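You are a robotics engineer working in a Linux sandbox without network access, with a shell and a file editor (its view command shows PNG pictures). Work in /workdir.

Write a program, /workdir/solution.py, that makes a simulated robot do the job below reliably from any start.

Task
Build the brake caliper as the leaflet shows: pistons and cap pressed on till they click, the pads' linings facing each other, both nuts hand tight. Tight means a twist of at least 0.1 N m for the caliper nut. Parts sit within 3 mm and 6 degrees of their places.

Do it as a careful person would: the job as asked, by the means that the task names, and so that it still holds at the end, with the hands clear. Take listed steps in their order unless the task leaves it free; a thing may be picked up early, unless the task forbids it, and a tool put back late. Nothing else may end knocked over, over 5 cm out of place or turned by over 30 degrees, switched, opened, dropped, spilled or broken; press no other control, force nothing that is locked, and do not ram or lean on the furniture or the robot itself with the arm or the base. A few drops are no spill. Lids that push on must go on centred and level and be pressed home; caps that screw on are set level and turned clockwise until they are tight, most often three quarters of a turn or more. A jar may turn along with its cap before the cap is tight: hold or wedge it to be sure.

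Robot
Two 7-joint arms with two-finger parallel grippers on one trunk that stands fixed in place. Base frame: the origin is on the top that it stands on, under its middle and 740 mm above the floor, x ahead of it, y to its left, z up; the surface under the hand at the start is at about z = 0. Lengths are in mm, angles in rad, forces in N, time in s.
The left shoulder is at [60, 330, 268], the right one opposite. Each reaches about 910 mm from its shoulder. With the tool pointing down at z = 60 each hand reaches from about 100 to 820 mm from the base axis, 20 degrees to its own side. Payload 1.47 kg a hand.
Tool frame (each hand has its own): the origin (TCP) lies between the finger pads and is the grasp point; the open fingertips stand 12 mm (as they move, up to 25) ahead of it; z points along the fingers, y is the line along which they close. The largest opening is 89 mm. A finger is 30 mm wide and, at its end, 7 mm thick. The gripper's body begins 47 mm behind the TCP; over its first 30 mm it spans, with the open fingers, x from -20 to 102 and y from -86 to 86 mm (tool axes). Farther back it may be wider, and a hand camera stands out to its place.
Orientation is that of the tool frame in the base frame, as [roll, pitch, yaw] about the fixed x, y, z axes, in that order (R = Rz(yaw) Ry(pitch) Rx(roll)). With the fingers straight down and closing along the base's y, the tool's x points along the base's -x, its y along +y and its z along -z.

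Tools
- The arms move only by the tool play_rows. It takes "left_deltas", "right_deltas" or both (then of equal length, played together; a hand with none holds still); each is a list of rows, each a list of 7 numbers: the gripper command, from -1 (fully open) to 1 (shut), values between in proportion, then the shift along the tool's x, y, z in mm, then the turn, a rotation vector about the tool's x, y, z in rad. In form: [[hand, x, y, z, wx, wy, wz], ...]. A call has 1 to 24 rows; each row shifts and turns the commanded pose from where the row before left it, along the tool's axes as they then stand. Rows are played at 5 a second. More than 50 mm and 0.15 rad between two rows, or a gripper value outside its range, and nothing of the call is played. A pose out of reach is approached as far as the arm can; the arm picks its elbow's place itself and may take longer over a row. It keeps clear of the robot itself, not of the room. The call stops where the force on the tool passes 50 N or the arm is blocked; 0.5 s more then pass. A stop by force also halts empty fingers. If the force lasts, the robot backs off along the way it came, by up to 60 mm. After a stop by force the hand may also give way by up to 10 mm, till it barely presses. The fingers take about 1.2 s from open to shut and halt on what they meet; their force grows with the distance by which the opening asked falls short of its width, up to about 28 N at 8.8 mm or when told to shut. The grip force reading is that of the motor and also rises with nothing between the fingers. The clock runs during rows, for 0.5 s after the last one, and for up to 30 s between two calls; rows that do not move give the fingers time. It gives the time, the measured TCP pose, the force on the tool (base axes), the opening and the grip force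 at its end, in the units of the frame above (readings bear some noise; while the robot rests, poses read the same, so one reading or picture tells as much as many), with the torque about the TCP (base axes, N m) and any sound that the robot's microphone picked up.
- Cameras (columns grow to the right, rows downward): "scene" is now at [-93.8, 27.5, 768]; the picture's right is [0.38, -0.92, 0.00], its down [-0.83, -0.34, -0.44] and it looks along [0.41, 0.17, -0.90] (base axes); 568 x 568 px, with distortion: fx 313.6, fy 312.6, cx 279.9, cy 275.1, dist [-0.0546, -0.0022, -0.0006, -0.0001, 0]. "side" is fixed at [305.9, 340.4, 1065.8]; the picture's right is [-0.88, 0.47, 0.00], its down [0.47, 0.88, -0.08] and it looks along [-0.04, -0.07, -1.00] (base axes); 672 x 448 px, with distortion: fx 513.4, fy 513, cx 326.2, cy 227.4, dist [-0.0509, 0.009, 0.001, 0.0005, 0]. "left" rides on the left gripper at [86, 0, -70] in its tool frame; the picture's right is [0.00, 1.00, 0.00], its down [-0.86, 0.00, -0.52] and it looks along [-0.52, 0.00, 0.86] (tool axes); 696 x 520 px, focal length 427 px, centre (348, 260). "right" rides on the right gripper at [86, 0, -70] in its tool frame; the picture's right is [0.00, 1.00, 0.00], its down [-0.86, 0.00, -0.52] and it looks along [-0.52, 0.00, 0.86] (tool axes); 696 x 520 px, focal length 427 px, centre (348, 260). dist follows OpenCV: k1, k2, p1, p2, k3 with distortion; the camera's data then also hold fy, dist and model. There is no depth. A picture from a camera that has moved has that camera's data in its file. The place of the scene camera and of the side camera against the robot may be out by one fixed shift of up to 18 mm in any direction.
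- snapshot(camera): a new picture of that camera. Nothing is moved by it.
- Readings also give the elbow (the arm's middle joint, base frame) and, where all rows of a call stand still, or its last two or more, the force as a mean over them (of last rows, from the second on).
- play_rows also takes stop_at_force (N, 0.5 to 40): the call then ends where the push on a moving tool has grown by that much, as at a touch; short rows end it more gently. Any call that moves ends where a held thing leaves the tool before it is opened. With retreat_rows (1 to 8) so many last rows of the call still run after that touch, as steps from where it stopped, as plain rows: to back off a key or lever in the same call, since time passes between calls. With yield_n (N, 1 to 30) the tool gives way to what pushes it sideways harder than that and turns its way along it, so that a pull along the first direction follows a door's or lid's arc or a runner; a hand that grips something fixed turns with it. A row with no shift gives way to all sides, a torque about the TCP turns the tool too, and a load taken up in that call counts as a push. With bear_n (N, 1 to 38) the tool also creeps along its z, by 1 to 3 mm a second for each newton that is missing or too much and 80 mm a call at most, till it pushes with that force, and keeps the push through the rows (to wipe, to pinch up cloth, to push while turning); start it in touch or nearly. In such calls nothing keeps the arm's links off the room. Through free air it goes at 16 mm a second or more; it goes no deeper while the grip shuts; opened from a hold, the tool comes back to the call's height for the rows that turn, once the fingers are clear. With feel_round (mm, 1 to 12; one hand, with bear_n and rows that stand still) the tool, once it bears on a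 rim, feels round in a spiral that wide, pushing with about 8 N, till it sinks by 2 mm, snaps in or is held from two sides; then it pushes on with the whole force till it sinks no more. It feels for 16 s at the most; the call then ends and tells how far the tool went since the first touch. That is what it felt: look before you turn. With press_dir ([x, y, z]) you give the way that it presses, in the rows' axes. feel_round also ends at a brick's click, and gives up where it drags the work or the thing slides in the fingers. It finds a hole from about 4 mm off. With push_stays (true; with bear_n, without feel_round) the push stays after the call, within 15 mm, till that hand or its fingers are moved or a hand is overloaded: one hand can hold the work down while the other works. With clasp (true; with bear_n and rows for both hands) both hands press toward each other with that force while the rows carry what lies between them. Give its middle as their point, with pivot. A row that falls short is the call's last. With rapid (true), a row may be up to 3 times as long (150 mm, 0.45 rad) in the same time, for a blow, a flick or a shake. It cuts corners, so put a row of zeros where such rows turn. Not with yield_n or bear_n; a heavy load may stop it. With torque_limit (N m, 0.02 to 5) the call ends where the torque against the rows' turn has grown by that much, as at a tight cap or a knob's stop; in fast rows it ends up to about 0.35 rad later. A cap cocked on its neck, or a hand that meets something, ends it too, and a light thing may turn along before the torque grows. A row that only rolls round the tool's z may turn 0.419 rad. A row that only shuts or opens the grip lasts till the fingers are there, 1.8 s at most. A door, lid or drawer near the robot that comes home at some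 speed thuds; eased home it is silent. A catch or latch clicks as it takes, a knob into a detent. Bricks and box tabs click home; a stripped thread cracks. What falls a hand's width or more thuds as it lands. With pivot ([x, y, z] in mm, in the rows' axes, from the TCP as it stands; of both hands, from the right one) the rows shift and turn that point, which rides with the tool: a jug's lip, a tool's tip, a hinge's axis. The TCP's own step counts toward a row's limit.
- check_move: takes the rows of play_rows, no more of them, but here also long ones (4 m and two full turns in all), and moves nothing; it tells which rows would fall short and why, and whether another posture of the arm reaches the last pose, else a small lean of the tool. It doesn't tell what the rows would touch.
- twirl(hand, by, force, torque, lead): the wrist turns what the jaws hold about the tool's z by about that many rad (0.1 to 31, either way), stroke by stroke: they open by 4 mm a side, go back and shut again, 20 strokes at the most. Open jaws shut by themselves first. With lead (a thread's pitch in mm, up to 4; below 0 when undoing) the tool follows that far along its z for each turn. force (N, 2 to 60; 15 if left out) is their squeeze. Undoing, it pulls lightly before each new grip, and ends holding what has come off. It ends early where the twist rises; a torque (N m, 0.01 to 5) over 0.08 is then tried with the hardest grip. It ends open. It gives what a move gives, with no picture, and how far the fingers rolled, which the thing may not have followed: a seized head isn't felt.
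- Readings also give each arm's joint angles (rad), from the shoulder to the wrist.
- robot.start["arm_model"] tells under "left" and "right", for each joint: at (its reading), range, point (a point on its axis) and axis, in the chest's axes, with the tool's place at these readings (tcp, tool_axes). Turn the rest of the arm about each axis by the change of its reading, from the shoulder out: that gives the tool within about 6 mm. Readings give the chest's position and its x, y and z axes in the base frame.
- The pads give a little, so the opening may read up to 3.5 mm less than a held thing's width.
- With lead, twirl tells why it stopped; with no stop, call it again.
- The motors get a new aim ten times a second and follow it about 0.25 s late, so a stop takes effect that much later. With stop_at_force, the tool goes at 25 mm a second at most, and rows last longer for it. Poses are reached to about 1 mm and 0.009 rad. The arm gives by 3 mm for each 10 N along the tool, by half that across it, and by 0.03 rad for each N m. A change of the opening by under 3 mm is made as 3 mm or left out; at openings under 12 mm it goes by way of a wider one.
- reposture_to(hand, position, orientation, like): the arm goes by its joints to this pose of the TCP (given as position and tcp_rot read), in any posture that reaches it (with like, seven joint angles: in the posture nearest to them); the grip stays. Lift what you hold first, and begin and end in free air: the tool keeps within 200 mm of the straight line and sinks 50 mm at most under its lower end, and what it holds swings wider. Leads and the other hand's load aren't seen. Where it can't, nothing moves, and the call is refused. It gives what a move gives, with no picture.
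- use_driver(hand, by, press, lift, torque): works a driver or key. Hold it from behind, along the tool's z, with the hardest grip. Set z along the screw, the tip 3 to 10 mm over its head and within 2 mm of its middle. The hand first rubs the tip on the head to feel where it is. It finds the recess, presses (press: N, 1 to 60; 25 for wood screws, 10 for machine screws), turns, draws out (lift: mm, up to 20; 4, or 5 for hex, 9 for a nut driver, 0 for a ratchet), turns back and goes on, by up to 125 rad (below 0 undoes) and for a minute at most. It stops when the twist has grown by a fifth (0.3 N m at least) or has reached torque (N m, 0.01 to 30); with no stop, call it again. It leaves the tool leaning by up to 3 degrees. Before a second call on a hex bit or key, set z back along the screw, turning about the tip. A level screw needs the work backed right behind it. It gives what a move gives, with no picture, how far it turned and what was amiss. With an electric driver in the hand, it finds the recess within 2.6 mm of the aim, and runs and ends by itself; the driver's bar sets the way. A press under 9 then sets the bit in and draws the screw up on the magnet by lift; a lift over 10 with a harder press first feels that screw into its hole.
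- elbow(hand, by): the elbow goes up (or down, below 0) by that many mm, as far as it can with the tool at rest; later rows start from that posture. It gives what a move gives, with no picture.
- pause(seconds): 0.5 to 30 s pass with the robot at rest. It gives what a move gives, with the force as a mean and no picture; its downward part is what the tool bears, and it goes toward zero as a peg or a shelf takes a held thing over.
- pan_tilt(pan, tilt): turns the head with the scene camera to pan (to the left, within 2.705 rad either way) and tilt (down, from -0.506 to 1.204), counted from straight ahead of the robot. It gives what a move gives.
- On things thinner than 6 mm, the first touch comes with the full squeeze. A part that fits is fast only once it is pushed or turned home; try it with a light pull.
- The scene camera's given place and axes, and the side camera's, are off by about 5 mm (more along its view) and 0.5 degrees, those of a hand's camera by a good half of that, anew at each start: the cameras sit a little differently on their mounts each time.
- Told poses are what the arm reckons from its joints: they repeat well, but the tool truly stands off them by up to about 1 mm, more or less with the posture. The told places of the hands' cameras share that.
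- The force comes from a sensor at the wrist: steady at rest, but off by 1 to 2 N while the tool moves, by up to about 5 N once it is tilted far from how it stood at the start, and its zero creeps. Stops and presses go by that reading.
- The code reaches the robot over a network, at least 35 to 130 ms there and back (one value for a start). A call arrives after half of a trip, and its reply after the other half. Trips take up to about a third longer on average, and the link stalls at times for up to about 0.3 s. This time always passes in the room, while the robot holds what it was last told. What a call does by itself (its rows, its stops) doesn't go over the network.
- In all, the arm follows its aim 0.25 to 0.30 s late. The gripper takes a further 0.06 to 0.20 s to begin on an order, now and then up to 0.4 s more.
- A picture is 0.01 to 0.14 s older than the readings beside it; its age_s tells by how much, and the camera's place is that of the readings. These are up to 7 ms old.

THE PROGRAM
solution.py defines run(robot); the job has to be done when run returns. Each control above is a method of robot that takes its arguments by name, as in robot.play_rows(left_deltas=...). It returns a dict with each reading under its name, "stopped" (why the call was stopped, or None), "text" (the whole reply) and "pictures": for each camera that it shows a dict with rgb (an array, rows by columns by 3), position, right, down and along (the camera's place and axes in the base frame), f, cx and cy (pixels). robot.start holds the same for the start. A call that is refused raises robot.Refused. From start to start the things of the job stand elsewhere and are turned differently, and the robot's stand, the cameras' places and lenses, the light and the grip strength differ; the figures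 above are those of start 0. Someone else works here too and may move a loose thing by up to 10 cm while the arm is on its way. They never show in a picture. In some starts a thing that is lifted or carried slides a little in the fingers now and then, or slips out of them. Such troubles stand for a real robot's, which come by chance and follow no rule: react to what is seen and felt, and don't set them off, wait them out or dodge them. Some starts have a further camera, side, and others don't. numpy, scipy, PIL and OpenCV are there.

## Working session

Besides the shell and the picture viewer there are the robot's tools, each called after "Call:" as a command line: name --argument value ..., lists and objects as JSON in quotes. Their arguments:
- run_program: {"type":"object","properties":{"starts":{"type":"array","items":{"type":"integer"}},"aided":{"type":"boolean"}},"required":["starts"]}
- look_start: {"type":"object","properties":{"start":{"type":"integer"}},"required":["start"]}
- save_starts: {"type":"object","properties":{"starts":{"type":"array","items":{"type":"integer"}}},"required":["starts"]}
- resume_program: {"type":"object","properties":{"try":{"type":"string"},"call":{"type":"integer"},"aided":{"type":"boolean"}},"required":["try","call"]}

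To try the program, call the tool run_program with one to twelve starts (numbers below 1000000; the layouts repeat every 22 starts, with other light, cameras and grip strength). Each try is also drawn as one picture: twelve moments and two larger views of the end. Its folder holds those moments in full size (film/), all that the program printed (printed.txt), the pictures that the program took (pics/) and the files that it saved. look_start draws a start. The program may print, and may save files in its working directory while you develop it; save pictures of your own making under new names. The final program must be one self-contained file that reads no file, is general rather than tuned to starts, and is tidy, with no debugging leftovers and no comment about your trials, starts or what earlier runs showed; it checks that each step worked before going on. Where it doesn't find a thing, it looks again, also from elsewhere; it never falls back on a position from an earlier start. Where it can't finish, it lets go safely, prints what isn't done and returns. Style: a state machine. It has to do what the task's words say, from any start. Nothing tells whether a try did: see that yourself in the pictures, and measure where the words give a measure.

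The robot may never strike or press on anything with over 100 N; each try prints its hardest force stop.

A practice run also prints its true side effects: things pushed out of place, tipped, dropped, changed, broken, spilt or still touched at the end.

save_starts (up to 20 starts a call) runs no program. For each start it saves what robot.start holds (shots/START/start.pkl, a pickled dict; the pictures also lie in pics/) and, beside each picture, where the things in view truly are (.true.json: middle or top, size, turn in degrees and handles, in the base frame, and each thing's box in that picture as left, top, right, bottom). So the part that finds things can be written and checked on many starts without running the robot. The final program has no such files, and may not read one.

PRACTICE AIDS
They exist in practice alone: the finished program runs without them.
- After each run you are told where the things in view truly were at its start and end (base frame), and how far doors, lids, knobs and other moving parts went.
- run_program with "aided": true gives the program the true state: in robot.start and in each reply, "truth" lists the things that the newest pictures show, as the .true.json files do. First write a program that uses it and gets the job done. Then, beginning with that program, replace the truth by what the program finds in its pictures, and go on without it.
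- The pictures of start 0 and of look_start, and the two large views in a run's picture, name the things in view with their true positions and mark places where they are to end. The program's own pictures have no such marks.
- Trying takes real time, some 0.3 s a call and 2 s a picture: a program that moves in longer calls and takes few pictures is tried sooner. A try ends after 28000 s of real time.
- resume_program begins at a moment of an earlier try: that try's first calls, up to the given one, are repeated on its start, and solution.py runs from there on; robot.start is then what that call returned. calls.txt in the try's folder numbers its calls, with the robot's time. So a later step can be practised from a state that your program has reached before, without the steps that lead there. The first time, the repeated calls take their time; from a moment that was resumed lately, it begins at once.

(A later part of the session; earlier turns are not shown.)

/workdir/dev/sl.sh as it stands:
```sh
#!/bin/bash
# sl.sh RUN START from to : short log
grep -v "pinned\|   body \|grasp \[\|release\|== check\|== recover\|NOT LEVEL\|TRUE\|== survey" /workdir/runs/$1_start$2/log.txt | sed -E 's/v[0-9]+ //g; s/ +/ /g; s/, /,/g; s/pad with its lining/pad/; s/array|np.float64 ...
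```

Call:
run_program --starts '[452,453,454,455,458,459]' --aided true

```text
start 452: the program ran to its end; ended at 982 s after 586 calls; force stops 0; side effects: none; picture: runs/052_start452/film.png
truly, at the start (base frame, mm): caliper body middle [191.0, -88.0, 60.0], turned -89.0 degrees; brake pad middle [271.0, 190.0, 23.0], turned -90.0 degrees; brake pad middle [271.0, 80.0, 23.0], turned 90.0 degrees; outer caliper half middle [289.0, -364.0, 34.0], turned 83.0 degrees; brake piston middle [175.0, 210.0, 20.0], turned -90.0 degrees; caliper nut middle [156.0, -221.0, 15.0], turned -51.0 degrees; brake piston middle [175.0, 147.0, 20.0], turned -90.0 degrees; caliper nut middle [133.0, -254.0, 8.0], turned 0.0 degrees; bleed nipple cap middle [212.0, -369.0, 16.0], turned 87.0 degrees; brake caliper leaflet middle [486.0, -12.0, 133.0], turned -87.0 degrees; orange t-shirt middle [467.0, -348.0, 44.0], its own corners (two of the hem, then the upper outer ends) [[373.0, -356.0, 4.0], [477.0, -329.0, 2.0], [386.0, -477.0, 12.0], [398.0, -288.0, 1.0]], the middle of its top edge [577.0, -380.0, 5.0], 12% lying open; caliper parts board middle [233.0, -312.0, 9.0], turned -95.0 degrees; brake pad board middle [225.0, 135.0, 12.0], turned -90.0 degrees
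truly, at the end (base frame, mm): caliper body middle [191.0, -87.0, 60.0], turned -89.0 degrees; pad pin middle [147.0, 75.0, 12.0], turned -90.0 degrees; brake pad middle [271.0, 190.0, 23.0], turned -90.0 degrees; pad pin middle [212.0, -113.0, 61.0], turned -104.0 degrees; brake pad middle [271.0, 80.0, 23.0], turned 90.0 degrees; outer caliper half middle [289.0, -364.0, 34.0], turned 83.0 degrees; brake piston middle [186.0, -106.0, 49.0], turned 113.0 degrees; caliper nut middle [156.0, -221.0, 15.0], turned -51.0 degrees; brake piston middle [185.0, -69.0, 49.0], turned -117.0 degrees; caliper nut middle [133.0, -254.0, 8.0], turned 0.0 degrees; bleed nipple cap middle [212.0, -369.0, 16.0], turned 87.0 degrees; orange t-shirt middle [467.0, -348.0, 44.0], its own corners (two of the hem, then the upper outer ends) [[373.0, -356.0, 4.0], [477.0, -329.0, 2.0], [386.0, -477.0, 12.0], [398.0, -288.0, 1.0]], the middle of its top edge [577.0, -380.0, 5.0], 12% lying open; caliper parts board middle [233.0, -312.0, 9.0], turned -95.0 degrees
Setback: FORCED
Setback: the piston is not fast
Setback: the piston is not in its seat
Setback: FORCED
Setback: FORCED
The caliper is built.

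start 453: the program ran to its end; ended at 750 s after 449 calls; force stops 1, the hardest at 50 N; side effects: none; picture: runs/052_start453/film.png
truly, at the start (base frame, mm): caliper body middle [213.0, -36.0, 60.0], turned -87.0 degrees; pad pin middle [230.0, 136.0, 32.0], turned -90.0 degrees; brake pad middle [326.0, 237.0, 23.0], turned -90.0 degrees; pad pin middle [230.0, 96.0, 32.0], turned -90.0 degrees; brake pad middle [326.0, 127.0, 23.0], turned 90.0 degrees; outer caliper half middle [286.0, -331.0, 33.0], turned 178.0 degrees; brake piston middle [229.0, 256.0, 20.0], turned -90.0 degrees; caliper nut middle [252.0, -213.0, 15.0], turned 127.0 degrees; brake piston middle [264.0, 206.0, 20.0], turned 78.0 degrees; caliper nut middle [259.0, -285.0, 15.0], turned 115.0 degrees; bleed nipple cap middle [204.0, -270.0, 16.0], turned -122.0 degrees; brake caliper leaflet middle [556.0, 43.0, 133.0], turned -92.0 degrees; brake pad board middle [279.0, 182.0, 12.0], turned -90.0 degrees; orange t-shirt middle [517.0, -297.0, 44.0], its own corners (two of the hem, then the upper outer ends) [[423.0, -306.0, 4.0], [527.0, -278.0, 2.0], [436.0, -426.0, 12.0], [448.0, -238.0, 1.0]], the middle of its top edge [627.0, -330.0, 5.0], 12% lying open
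truly, at the end (base frame, mm): caliper body middle [213.0, -36.0, 60.0], turned -87.0 degrees; pad pin middle [127.0, 107.0, 4.0], turned 179.0 degrees; brake pad middle [325.0, 237.0, 23.0], turned -90.0 degrees; pad pin middle [234.0, -61.0, 61.0], turned -84.0 degrees; brake pad middle [326.0, 127.0, 23.0], turned 90.0 degrees; outer caliper half middle [286.0, -331.0, 33.0], turned 178.0 degrees; brake piston middle [206.0, -18.0, 49.0], turned -154.0 degrees; caliper nut middle [252.0, -213.0, 15.0], turned 127.0 degrees; brake piston middle [207.0, -55.0, 49.0], turned -109.0 degrees; caliper nut middle [259.0, -285.0, 15.0], turned 115.0 degrees; bleed nipple cap middle [204.0, -270.0, 16.0], turned -122.0 degrees; orange t-shirt middle [517.0, -297.0, 44.0], its own corners (two of the hem, then the upper outer ends) [[423.0, -306.0, 4.0], [527.0, -278.0, 2.0], [436.0, -426.0, 12.0], [448.0, -238.0, 1.0]], the middle of its top edge [627.0, -330.0, 5.0], 12% lying open; caliper parts board middle [271.0, -278.0, 9.0], turned -87.0 degrees
Setback: FORCED
Setback: FORCED
Setback: FORCED
The caliper is built.

start 454: the program ran to its end; ended at 703 s after 426 calls; force stops 0; side effects: none; picture: runs/052_start454/film.png
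truly, at the start (base frame, mm): caliper body middle [314.0, 103.0, 60.0], turned -12.0 degrees; pad pin middle [275.0, 290.0, 32.0], turned -90.0 degrees; brake pad middle [371.0, 390.0, 23.0], turned -90.0 degrees; pad pin middle [275.0, 250.0, 32.0], turned -90.0 degrees; brake pad middle [371.0, 280.0, 23.0], turned 90.0 degrees; outer caliper half middle [237.0, -196.0, 27.0], turned 143.0 degrees; brake piston middle [275.0, 410.0, 20.0], turned -90.0 degrees; caliper nut middle [321.0, -220.0, 10.0], turned -88.0 degrees; brake piston middle [275.0, 347.0, 20.0], turned -90.0 degrees; caliper nut middle [274.0, -29.0, 15.0], turned 147.0 degrees; bleed nipple cap middle [412.0, -197.0, 16.0], turned 72.0 degrees; brake caliper leaflet middle [555.0, 216.0, 133.0], turned -91.0 degrees; caliper parts board middle [325.0, -116.0, 9.0], turned -91.0 degrees; orange t-shirt middle [567.0, -148.0, 44.0], its own corners (two of the hem, then the upper outer ends) [[473.0, -156.0, 4.0], [577.0, -129.0, 2.0], [486.0, -277.0, 12.0], [498.0, -88.0, 1.0]], the middle of its top edge [677.0, -180.0, 5.0], 12% lying open; brake pad board middle [325.0, 335.0, 12.0], turned -90.0 degrees
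truly, at the end (base frame, mm): caliper body middle [314.0, 103.0, 60.0], turned -12.0 degrees; pad pin middle [282.0, 190.0, 4.0], turned -79.0 degrees; brake pad middle [371.0, 390.0, 23.0], turned -90.0 degrees; pad pin middle [344.0, 118.0, 61.0], turned -175.0 degrees; brake pad middle [371.0, 280.0, 23.0], turned 90.0 degrees; outer caliper half middle [237.0, -196.0, 27.0], turned 143.0 degrees; brake piston middle [331.0, 93.0, 49.0], turned -88.0 degrees; caliper nut middle [321.0, -220.0, 10.0], turned -88.0 degrees; brake piston middle [295.0, 101.0, 49.0], turned 134.0 degrees; caliper nut middle [274.0, -29.0, 15.0], turned 147.0 degrees; bleed nipple cap middle [412.0, -197.0, 16.0], turned 72.0 degrees; caliper parts board middle [325.0, -116.0, 9.0], turned -91.0 degrees; orange t-shirt middle [567.0, -148.0, 44.0], its own corners (two of the hem, then the upper outer ends) [[473.0, -156.0, 4.0], [577.0, -129.0, 2.0], [486.0, -277.0, 12.0], [498.0, -88.0, 1.0]], the middle of its top edge [677.0, -180.0, 5.0], 12% lying open
Setback: the right arm falls short
Setback: FORCED
Setback: FORCED
The caliper is built.

start 455: the program ran to its end; ended at 793 s after 431 calls; force stops 0; side effects: none; picture: runs/052_start455/film.png
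truly, at the start (base frame, mm): caliper body middle [255.0, 225.0, 60.0], turned -180.0 degrees; pad pin middle [175.0, 379.0, 32.0], turned -91.0 degrees; brake pad middle [273.0, 477.0, 23.0], turned -91.0 degrees; pad pin middle [174.0, 339.0, 32.0], turned -91.0 degrees; brake pad middle [271.0, 367.0, 23.0], turned 89.0 degrees; outer caliper half middle [254.0, 23.0, 36.0], turned -103.0 degrees; brake piston middle [177.0, 498.0, 20.0], turned -91.0 degrees; caliper nut middle [186.0, -117.0, 6.0], turned 102.0 degrees; brake piston middle [176.0, 436.0, 20.0], turned -91.0 degrees; caliper nut middle [131.0, -119.0, 6.0], turned -74.0 degrees; bleed nipple cap middle [186.0, 21.0, 16.0], turned -131.0 degrees; orange t-shirt middle [467.0, -48.0, 44.0], its own corners (two of the hem, then the upper outer ends) [[373.0, -56.0, 4.0], [477.0, -29.0, 2.0], [386.0, -177.0, 12.0], [398.0, 12.0, 1.0]], the middle of its top edge [577.0, -80.0, 5.0], 12% lying open; brake caliper leaflet middle [508.0, 287.0, 133.0], turned -90.0 degrees; caliper parts board middle [215.0, 32.0, 9.0], turned -103.0 degrees
truly, at the end (base frame, mm): caliper body middle [255.0, 225.0, 60.0], turned -180.0 degrees; pad pin middle [287.0, 174.0, 18.0], turned -95.0 degrees; brake pad middle [273.0, 477.0, 23.0], turned -91.0 degrees; pad pin middle [229.0, 204.0, 61.0], turned -159.0 degrees; brake pad middle [271.0, 367.0, 23.0], turned 89.0 degrees; outer caliper half middle [254.0, 23.0, 36.0], turned -103.0 degrees; brake piston middle [273.0, 231.0, 49.0], turned -132.0 degrees; caliper nut middle [186.0, -117.0, 6.0], turned 102.0 degrees; brake piston middle [236.0, 231.0, 49.0], turned -164.0 degrees; caliper nut middle [131.0, -119.0, 6.0], turned -74.0 degrees; bleed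 nipple cap middle [186.0, 21.0, 16.0], turned -131.0 degrees; orange t-shirt middle [467.0, -48.0, 44.0], its own corners (two of the hem, then the upper outer ends) [[373.0, -56.0, 4.0], [477.0, -29.0, 2.0], [386.0, -177.0, 12.0], [398.0, 12.0, 1.0]], the middle of its top edge [577.0, -80.0, 5.0], 12% lying open
Setback: the left arm falls short
Setback: FORCED
Setback: FORCED
Setback: the pin is not where it was
The caliper is built.

start 458: the program ran to its end; ended at 1011 s after 548 calls; force stops 0; side effects: none; picture: runs/052_start458/film.png
truly, at the start (base frame, mm): caliper body middle [222.0, 13.0, 60.0], turned -170.0 degrees; pad pin middle [175.0, 190.0, 32.0], turned -90.0 degrees; brake pad middle [271.0, 290.0, 23.0], turned -90.0 degrees; pad pin middle [175.0, 150.0, 32.0], turned -90.0 degrees; brake pad middle [271.0, 180.0, 23.0], turned 90.0 degrees; outer caliper half middle [276.0, -261.0, 33.0], turned 158.0 degrees; brake piston middle [175.0, 310.0, 20.0], turned -90.0 degrees; caliper nut middle [168.0, -303.0, 15.0], turned 58.0 degrees; brake piston middle [175.0, 247.0, 20.0], turned -90.0 degrees; caliper nut middle [117.0, -174.0, 8.0], turned 72.0 degrees; bleed nipple cap middle [133.0, -205.0, 16.0], turned 98.0 degrees; brake caliper leaflet middle [485.0, 114.0, 133.0], turned -78.0 degrees; orange t-shirt middle [467.0, -247.0, 44.0], its own corners (two of the hem, then the upper outer ends) [[373.0, -256.0, 4.0], [477.0, -228.0, 2.0], [386.0, -376.0, 12.0], [398.0, -188.0, 1.0]], the middle of its top edge [577.0, -280.0, 5.0], 12% lying open; brake pad board middle [225.0, 235.0, 12.0], turned -90.0 degrees
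truly, at the end (base frame, mm): caliper body middle [222.0, 13.0, 60.0], turned -170.0 degrees; pad pin middle [200.0, -11.0, 61.0], turned 177.0 degrees; brake pad middle [271.0, 290.0, 23.0], turned -90.0 degrees; pad pin middle [167.0, 103.0, 8.0], turned 53.0 degrees; brake pad middle [271.0, 180.0, 23.0], turned 90.0 degrees; outer caliper half middle [276.0, -261.0, 33.0], turned 158.0 degrees; brake piston middle [239.0, 23.0, 49.0], turned 27.0 degrees; caliper nut middle [168.0, -303.0, 15.0], turned 58.0 degrees; brake piston middle [203.0, 16.0, 49.0], turned -78.0 degrees; caliper nut middle [117.0, -174.0, 8.0], turned 72.0 degrees; bleed nipple cap middle [133.0, -205.0, 16.0], turned 98.0 degrees; orange t-shirt middle [467.0, -247.0, 44.0], its own corners (two of the hem, then the upper outer ends) [[373.0, -256.0, 4.0], [477.0, -228.0, 2.0], [386.0, -376.0, 12.0], [398.0, -188.0, 1.0]], the middle of its top edge [577.0, -280.0, 5.0], 12% lying open; caliper parts board middle [218.0, -209.0, 9.0], turned -90.0 degrees
Setback: FORCED
Setback: the piston slipped out of the fingers
Setback: FORCED
Setback: FORCED
The caliper is built.

start 459: the program ran to its end; ended at 675 s after 390 calls; force stops 0; side effects: none; picture: runs/052_start459/film.png
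truly, at the start (base frame, mm): caliper body middle [268.0, 41.0, 60.0], turned 37.0 degrees; pad pin middle [227.0, 250.0, 32.0], turned -89.0 degrees; brake pad middle [322.0, 352.0, 23.0], turned -89.0 degrees; pad pin middle [228.0, 211.0, 32.0], turned -89.0 degrees; brake pad middle [324.0, 242.0, 23.0], turned 91.0 degrees; outer caliper half middle [341.0, -285.0, 28.0], turned -112.0 degrees; brake piston middle [225.0, 370.0, 20.0], turned -89.0 degrees; caliper nut middle [241.0, -205.0, 15.0], turned -44.0 degrees; brake piston middle [266.0, 202.0, 20.0], turned -92.0 degrees; caliper nut middle [210.0, -144.0, 15.0], turned -98.0 degrees; bleed nipple cap middle [219.0, -264.0, 16.0], turned -2.0 degrees; brake caliper leaflet middle [522.0, 191.0, 133.0], turned -94.0 degrees; brake pad board middle [277.0, 296.0, 12.0], turned -89.0 degrees; orange t-shirt middle [517.0, -198.0, 44.0], its own corners (two of the hem, then the upper outer ends) [[423.0, -206.0, 4.0], [527.0, -179.0, 2.0], [436.0, -327.0, 12.0], [448.0, -138.0, 1.0]], the middle of its top edge [627.0, -230.0, 5.0], 12% lying open; caliper parts board middle [288.0, -186.0, 9.0], turned -95.0 degrees
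truly, at the end (base frame, mm): caliper body middle [268.0, 41.0, 60.0], turned 37.0 degrees; pad pin middle [276.0, 73.0, 61.0], turned -53.0 degrees; brake pad middle [322.0, 352.0, 23.0], turned -89.0 degrees; pad pin middle [245.0, 139.0, 23.0], turned -60.0 degrees; brake pad middle [324.0, 242.0, 23.0], turned 91.0 degrees; outer caliper half middle [341.0, -285.0, 28.0], turned -112.0 degrees; brake piston middle [257.0, 25.0, 49.0], turned 105.0 degrees; caliper nut middle [241.0, -205.0, 15.0], turned -44.0 degrees; brake piston middle [286.0, 47.0, 49.0], turned -84.0 degrees; caliper nut middle [210.0, -144.0, 15.0], turned -98.0 degrees; bleed nipple cap middle [219.0, -264.0, 16.0], turned -2.0 degrees; orange t-shirt middle [517.0, -198.0, 44.0], its own corners (two of the hem, then the upper outer ends) [[423.0, -206.0, 4.0], [527.0, -179.0, 2.0], [436.0, -327.0, 12.0], [448.0, -138.0, 1.0]], the middle of its top edge [627.0, -230.0, 5.0], 12% lying open; caliper parts board middle [288.0, -186.0, 9.0], turned -95.0 degrees
Setback: the right arm falls short
Setback: FORCED
Setback: FORCED
The caliper is built.
```

```bash
cd /workdir/dev; cp solution_049.py ../solution.py; for s in 452 453 454 455 458 459; do echo "--- $s"; W=130 ./sl.sh 052 $s | grep -v "set_down\|== press\|FORCED"; done
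```

```text
--- 452
125 == inspect piston cpu4 [174.8 210.0 20.2] tilt 0.0 score 0.89
140 == pick piston cpu2 right [-0. 0. 34.8] lean 0.1 gap 31.6 27.5 q6 0.8 
142 DROP piston 0 3 [174.6 209.7 94.5]
333 !! check ('the piston is not in its seat')
460 == inspect piston cpu5 [176.1 205.2 22.0] tilt 8.9 score 0.86
479 == pick piston cpu2 right [ 5.1 0. 34.8] lean 9.1 gap 31.6 28.0 q6 1.1 
516 == insert piston cpu3 q6 0.9
558 == inspect piston cpu3 [174.8 146.8 20.0] tilt 0.0 score 0.91
574 == pick piston cpu2 right [-0. -0. 34.8] lean 0.2 gap 31.6 27.6 q6 0.7 
578 DROP piston 0 3 [176. 147.5 94. ]
679 == inspect piston cpu5 [173.9 135.9 21.2 ] tilt 0.0 score 0.83
698 == pick piston cpu3 right [ 0. 0. 34.8] lean 0.1 gap 30.8 28.2 q6 0.7 
739 == insert piston cpu4 q6 0.87
792 == inspect pin cpu1 [175.3 89.8 31.5] tilt 0.0 score 0.66
811 == pick pin cpu4 left [13.5 -0. 54.4] lean 9.9 gap 6.8 27.5 q6 0.9 
813 DROP pin 0 4 [179.2 89.4 115.4]
902 == inspect pin cpu3 [175.1 49.2 31.2 ] tilt 0.0 score 0.78
920 == pick pin cpu4 left [-13.5 0. 54.4] lean 10.0 gap 6.8 28.3 q6 1.1 
953 == insert pin cpu1 q6 1.07
982 == finish cpu1
--- 453
117 == inspect piston cpu2 [229.0 256.9 19.7] tilt 0.0 score 0.91
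133 == pick piston cpu1 right [ 0. 0. 34.8] lean 0.1 gap 31.9 27.9 q6 0.9 
136 DROP piston 0 3 [227.7 255.7 94. ]
222 == inspect piston cpu3 [264.6 206. 19.9] tilt 0.0 score 0.83
253 == pick piston cpu2 right [-0. -0. 34.8] lean 0.0 gap 31.6 27.4 q6 0.9 
272 == insert piston cpu4 q6 0.83
353 == inspect piston cpu5 [217.0 255.3 21.2 ] tilt 0.0 score 0.88
370 == pick piston cpu2 right [-0. 0. 34.8] lean 0.2 gap 31.9 27.5 q6 0.9 
373 DROP piston 0 4 [215.7 256.3 96.1]
469 == inspect piston cpu3 [218.1 249.1 22.2 ] tilt 8.2 score 0.87
503 == pick piston cpu2 right [-5.7 -0. 34.8] lean 8.1 gap 31.6 28.0 q6 0.9 
527 == insert piston cpu3 q6 0.91
576 == inspect pin cpu2 [230.2 136.6 31.3] tilt 0.0 score 0.75
595 == pick pin cpu4 left [13.5 0. 54.4] lean 10.0 gap 6.7 27.8 q6 1.0 
596 DROP pin 0 4 [233.9 139.5 114.1]
685 == inspect pin cpu3 [229.8 96.3 31.2 ] tilt 0.0 score 0.76
706 == pick pin cpu4 left [-13.5 -0. 54.4] lean 10.2 gap 6.7 27.3 q6 1.1 
723 == insert pin cpu1 q6 1.15
750 == finish cpu0
--- 454
117 == inspect piston cpu2 [275.5 347.0 20.2] tilt 0.0 score 0.91
132 == pick piston cpu2 right [-0. -0. 34.8] lean 0.2 gap 30.9 28.3 q6 1.3 
235 == inspect piston cpu3 [274.9 409.8 20.0] tilt 0.0 score 0.94
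251 == pick piston cpu2 left [ 0. 0. 34.8] lean 0.0 gap 31.2 28.0 q6 1.6 
280 == insert piston cpu1 q6 1.5
317 == inspect piston cpu3 [275.7 347.4 20.0] tilt 0.0 score 0.89
334 == pick piston cpu2 left [ 0. 0. 34.8] lean 0.1 gap 32.1 27.9 q6 1.6 
336 DROP piston 0 3 [276.4 347.7 94.5]
437 == inspect piston cpu4 [272.1 342.4 22.4] tilt 9.7 score 0.89
471 == pick piston cpu2 left [-2.1 0. 34.8] lean 9.9 gap 32.1 28.0 q6 0.9 
502 == insert piston cpu2 q6 0.85
540 == inspect pin cpu1 [275.1 289.9 31.7] tilt 0.0 score 0.81
556 == pick pin cpu3 left [-13.5 0. 54.4] lean 9.8 gap 6.9 28.0 q6 1.3 
560 DROP pin 2 4 [307.1 205.1 139.7]
643 == inspect pin cpu3 [275.3 249.8 31.8 ] tilt 0.0 score 0.8
664 == pick pin cpu4 left [13.5 0. 54.4] lean 9.9 gap 6.9 27.5 q6 1.0 
680 == insert pin cpu1 q6 1.04
703 == finish cpu0
--- 455
90 == inspect piston cpu2 [175.9 435.5 21.2 ] tilt 0.0 score 0.93
123 == pick piston cpu18 left [ 7.7 -0. 37.5] lean 9.9 gap 30.8 28.0 q6 1.9 
219 == inspect piston cpu3 [175.8 435.1 20.7] tilt 0.0 score 0.94
253 == pick piston cpu19 left [ 7.7 -0. 37.5] lean 9.9 gap 31.6 27.9 q6 1.6 
268 == insert piston cpu1 q6 1.15
308 == inspect piston cpu4 [176.8 498.9 20.1] tilt 0.0 score 0.96
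325 == pick piston cpu2 left [-0. 0. 34.8] lean 0.0 gap 31.3 28.5 q6 1.7 
327 DROP piston 0 4 [176.6 499. 94. ]
412 == inspect piston cpu3 [178.8 487.4 21.2 ] tilt 0.0 score 0.87
432 == pick piston cpu5 left [ 9.7 -0. 34.6] lean 10.0 gap 32.1 27.9 q6 1.8 
464 == insert piston cpu1 q6 1.45
505 == inspect pin cpu1 [174.7 378.2 31.2 ] tilt 0.0 score 0.86
534 == pick pin cpu12 left [ 2. 0. 52.7] lean 20.0 gap 6.8 27.1 q6 1.8 
539 DROP pin 2 3 [234.4 192.9 157.5]
626 !! inspect ('the pin is not where it was')
726 == inspect pin cpu3 [174.0 338.2 31.2 ] tilt 0.0 score 0.87
755 == pick pin cpu9 left [ 2. 0. 52.7] lean 20.0 gap 6.8 27.6 q6 1.5 
773 == insert pin cpu1 q6 1.24
793 == finish cpu0
--- 458
142 == inspect piston cpu5 [174.7 310.2 19.3] tilt 0.0 score 0.91
192 == pick piston cpu15 left [-7.7 -0. 37.5] lean 10.0 gap 31.6 28.0 q6 -0.7 
199 DROP piston 0 7 [183.2 298.3 92.9]
296 == inspect piston cpu3 [174.7 246.7 21.2 ] tilt 0.0 score 0.93
330 == pick piston cpu2 right [ 0. 0. 34.8] lean 0.1 gap 31.6 27.5 q6 0.9 
351 == insert piston cpu1 q6 0.8
399 == inspect piston cpu5 [172.0 314.1 21.6] tilt 11.0 score 0.94
444 !! pick ('the piston slipped out of the fingers')
529 == inspect piston cpu3 [173.0 314.5 21.6] tilt 6.4 score 0.93
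554 == pick piston cpu6 left [16.4 0. 33.8] lean 24.9 gap 31.2 28.1 q6 1.6 
556 DROP piston 0 4 [170.5 312.7 98.9]
661 == inspect piston cpu3 [159.8 316.5 21.2 ] tilt 0.0 score 0.87
708 == pick piston cpu27 left [-1.5 0. 35.3] lean 29.9 gap 31.6 28.2 q6 1.6 ('LAYOVER',([340.,80.,0.]),(0.0))
744 == inspect piston cpu9 [340.1 80.7 11.5] tilt 0.0 score 0.86
761 == pick piston cpu2 left [-0. 0. 34.8] lean 0.2 gap 32.0 27.8 q6 0.8 
778 == insert piston cpu3 q6 0.98
812 == inspect pin cpu1 [174.9 150.1 31.6] tilt 0.0 score 0.81
830 == pick pin cpu3 left [13.5 0. 54.4] lean 9.9 gap 6.6 27.7 q6 1.3 
832 DROP pin 0 4 [176.7 153.6 114.7]
916 == inspect pin cpu3 [174.9 189.8 31.8 ] tilt 0.0 score 0.85
953 == pick pin cpu4 right [-13.5 0. 54.4] lean 10.0 gap 6.6 27.6 q6 0.6 
987 == insert pin cpu1 q6 0.79
1011 == finish cpu0
--- 459
102 == inspect piston cpu1 [225.4 370.5 20.0] tilt 0.0 score 0.94
137 == pick piston cpu5 right [-9.7 0. 34.6] lean 9.9 gap 30.7 28.3 q6 1.1 
237 == inspect piston cpu3 [266.6 202.0 20.1] tilt 0.0 score 0.82
256 == pick piston cpu2 left [-0. 0. 34.8] lean 0.1 gap 31.4 27.8 q6 0.8 
274 == insert piston cpu3 q6 0.8
319 == inspect piston cpu3 [225.0 370.9 20.0] tilt 0.0 score 0.9
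344 == pick piston cpu6 left [ 9.7 0. 34.6] lean 10.0 gap 32.0 27.9 q6 1.8 
345 DROP piston 0 4 [220.3 370.9 93.4]
430 == inspect piston cpu3 [234.2 361.9 21.2 ] tilt 0.0 score 0.88
453 == pick piston cpu5 left [ 9.7 0. 34.6] lean 10.0 gap 31.7 27.9 q6 1.7 
469 == insert piston cpu1 q6 1.5
508 == inspect pin cpu1 [228.4 210.5 31.7] tilt 0.0 score 0.76
525 == pick pin cpu3 left [-13.5 -0. 54.4] lean 10.0 gap 6.9 27.7 q6 1.4 
529 DROP pin 2 4 [249.7 141.2 137.7]
611 == inspect pin cpu3 [227.4 250.6 31.8 ] tilt 0.0 score 0.79
632 == pick pin cpu4 left [13.5 0. 54.4] lean 9.9 gap 6.9 27.8 q6 1.3 
649 == insert pin cpu1 q6 0.95
675 == finish cpu0
```

```bash
cd /workdir; ls; ls dev dev/src; wc -l dev/src/*; diff -r dev/src dev/src_049
```

```text
dev
pics
runs
shots
solution.py
start0
v
dev:
armover.py
ba.py
build.sh
build_exp.py
build_resume.py
build_stress.sh
carve.py
common.py
dbg.py
ed.py
exp_detour.py
exp_drop.py
exp_margin.py
exp_pins.py
exp_refuse.py
exp_stress.py
exp_stress2.py
exp_stress3.py
exp_stress4.py
exp_stress5.py
exp_survey.py
geo_body.py
geo_fing.py
geo_pad.py
geo_parts.py
joint.py
lg.sh
lib0.py
m14.pkl
mock.py
mock_world.py
mont.py
setup_mock.py
sl.sh
solution_029.py
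solution_031.py
solution_037.py
solution_041.py
solution_046.py
solution_049.py
src
src_037
src_041
src_046
src_049
t.py
t_drop.py
t_drop2.py
t_pin.py
t_roll.py
t_routes.py
t_survey.py
t_swings.py
t_take.py
tnear.py
tr.sh

dev/src:
a_geom.py
b_shapes.py
c_vision.py
e_kin.py
f_camera.py
g_arm.py
h_find.py
j_plan.py
k_job.py
   214 dev/src/a_geom.py
   187 dev/src/b_shapes.py
   186 dev/src/c_vision.py
   152 dev/src/e_kin.py
    69 dev/src/f_camera.py
   378 dev/src/g_arm.py
   224 dev/src/h_find.py
   327 dev/src/j_plan.py
   449 dev/src/k_job.py
  2186 total
diff -r dev/src/g_arm.py dev/src_049/g_arm.py
7,8c7
< HOVER = 50.0
< HAND_MARGINS, HOVERS = (6.0, 3.0), (HOVER, 115.0)
---
> HAND_MARGINS = (6.0, 3.0)
22c21
<         self.hand_margin, self.hover = HAND_MARGINS[0], HOVER
---
>         self.hand_margin = HAND_MARGINS[0]
58c57
<     """The robot with its newest readings and a count of the clicks that it hears."""
---
>     """The robot with its newest readings."""
62c61
<         self.chance, self.clicks = np.random.default_rng(0), 0
---
>         self.chance = np.random.default_rng(0)
67d65
<         self.clicks += any(sound in self.reading.get("heard", "") for sound in ("snap", "click"))
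diff -r dev/src/j_plan.py dev/src_049/j_plan.py
36,37c36
<                   Grip((0, -7.4, 4.4), 76, 3.6, range(90, 360, 180), NO_TURN),
<                   *(Grip((x, 0.2, 4.4), 52.2, 3.6, HALF_TURN, NO_TURN, rough=True) for x, _ in EARS)]
---
>                   Grip((0, -7.4, 4.4), 76, 3.6, range(90, 360, 180), NO_TURN)]
45a45
> HOVER = 50.0
135,141d134
< def endwise(part):
<     """A grip on the two ends of a round part that lies on its side."""
<     up, length = unit(part.pose[2, :3] * [1, 1, 0]), np.ptp(part.shape.corners[:, 2])
<     inset = min(6, part.shape.corners[:, 0].max() - 0.8)
<     return Grip(Z * length / 2, length, inset, HALF_TURN, NO_TURN, roll=rotvec(frame(np.c_[np.cross(Z, up), Z, up])), rough=True)
< 
< 
144,145d136
<     if part.kind in (PISTON, PIN) and abs(part.pose[2, 2]) < 0.2:
<         grips.append(endwise(part))
174c165
<             posture, cost = arm.posture_for(descent(tool, rig.room.hover), opening + 1)
---
>             posture, cost = arm.posture_for(descent(tool), opening + 1)
317,319c308,310
<     """The most direct way to take the part; where room is short the hand comes from higher up and goes closer to things."""
<     for margin, hover in itertools.product(HAND_MARGINS, HOVERS):
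<         rig.room.hand_margin, rig.room.hover = margin, hover
---
>     """The most direct way to take the part; only where room is short does the hand go closer to other things."""
>     for margin in HAND_MARGINS:
>         rig.room.hand_margin = margin
diff -r dev/src/k_job.py dev/src_049/k_job.py
296c296
<         arm.reach(descent(part.pose @ inverse(plan.grasp), self.room.hover))
---
>         arm.reach(descent(part.pose @ inverse(plan.grasp)))
316c316
<         arm.rise(self.room.hover)
---
>         arm.rise(HOVER)
351d350
<         self.rig.clicks = 0
373c372
<         free_force, clicks = arm.read("force"), self.rig.clicks
---
>         free_force = arm.read("force")
378,380c377,378
<             if self.rig.clicks == clicks:
<                 arm.play(arm.still(6), bear_n=force)
<             if self.rig.clicks > clicks:
---
>             step.fast = "heard" in self.rig.reading or "heard" in arm.play(arm.still(6), bear_n=force)
>             if step.fast:
384c382
<         step.fast, arm.aim = self.rig.clicks > 0, arm.pose  # It may have clicked as early as it was set in.
---
>         arm.aim = arm.pose
424c422
<         step.done, self.setbacks, self.rig.clicks = True, 0, 0
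---
>         step.done, self.setbacks = True, 0
```

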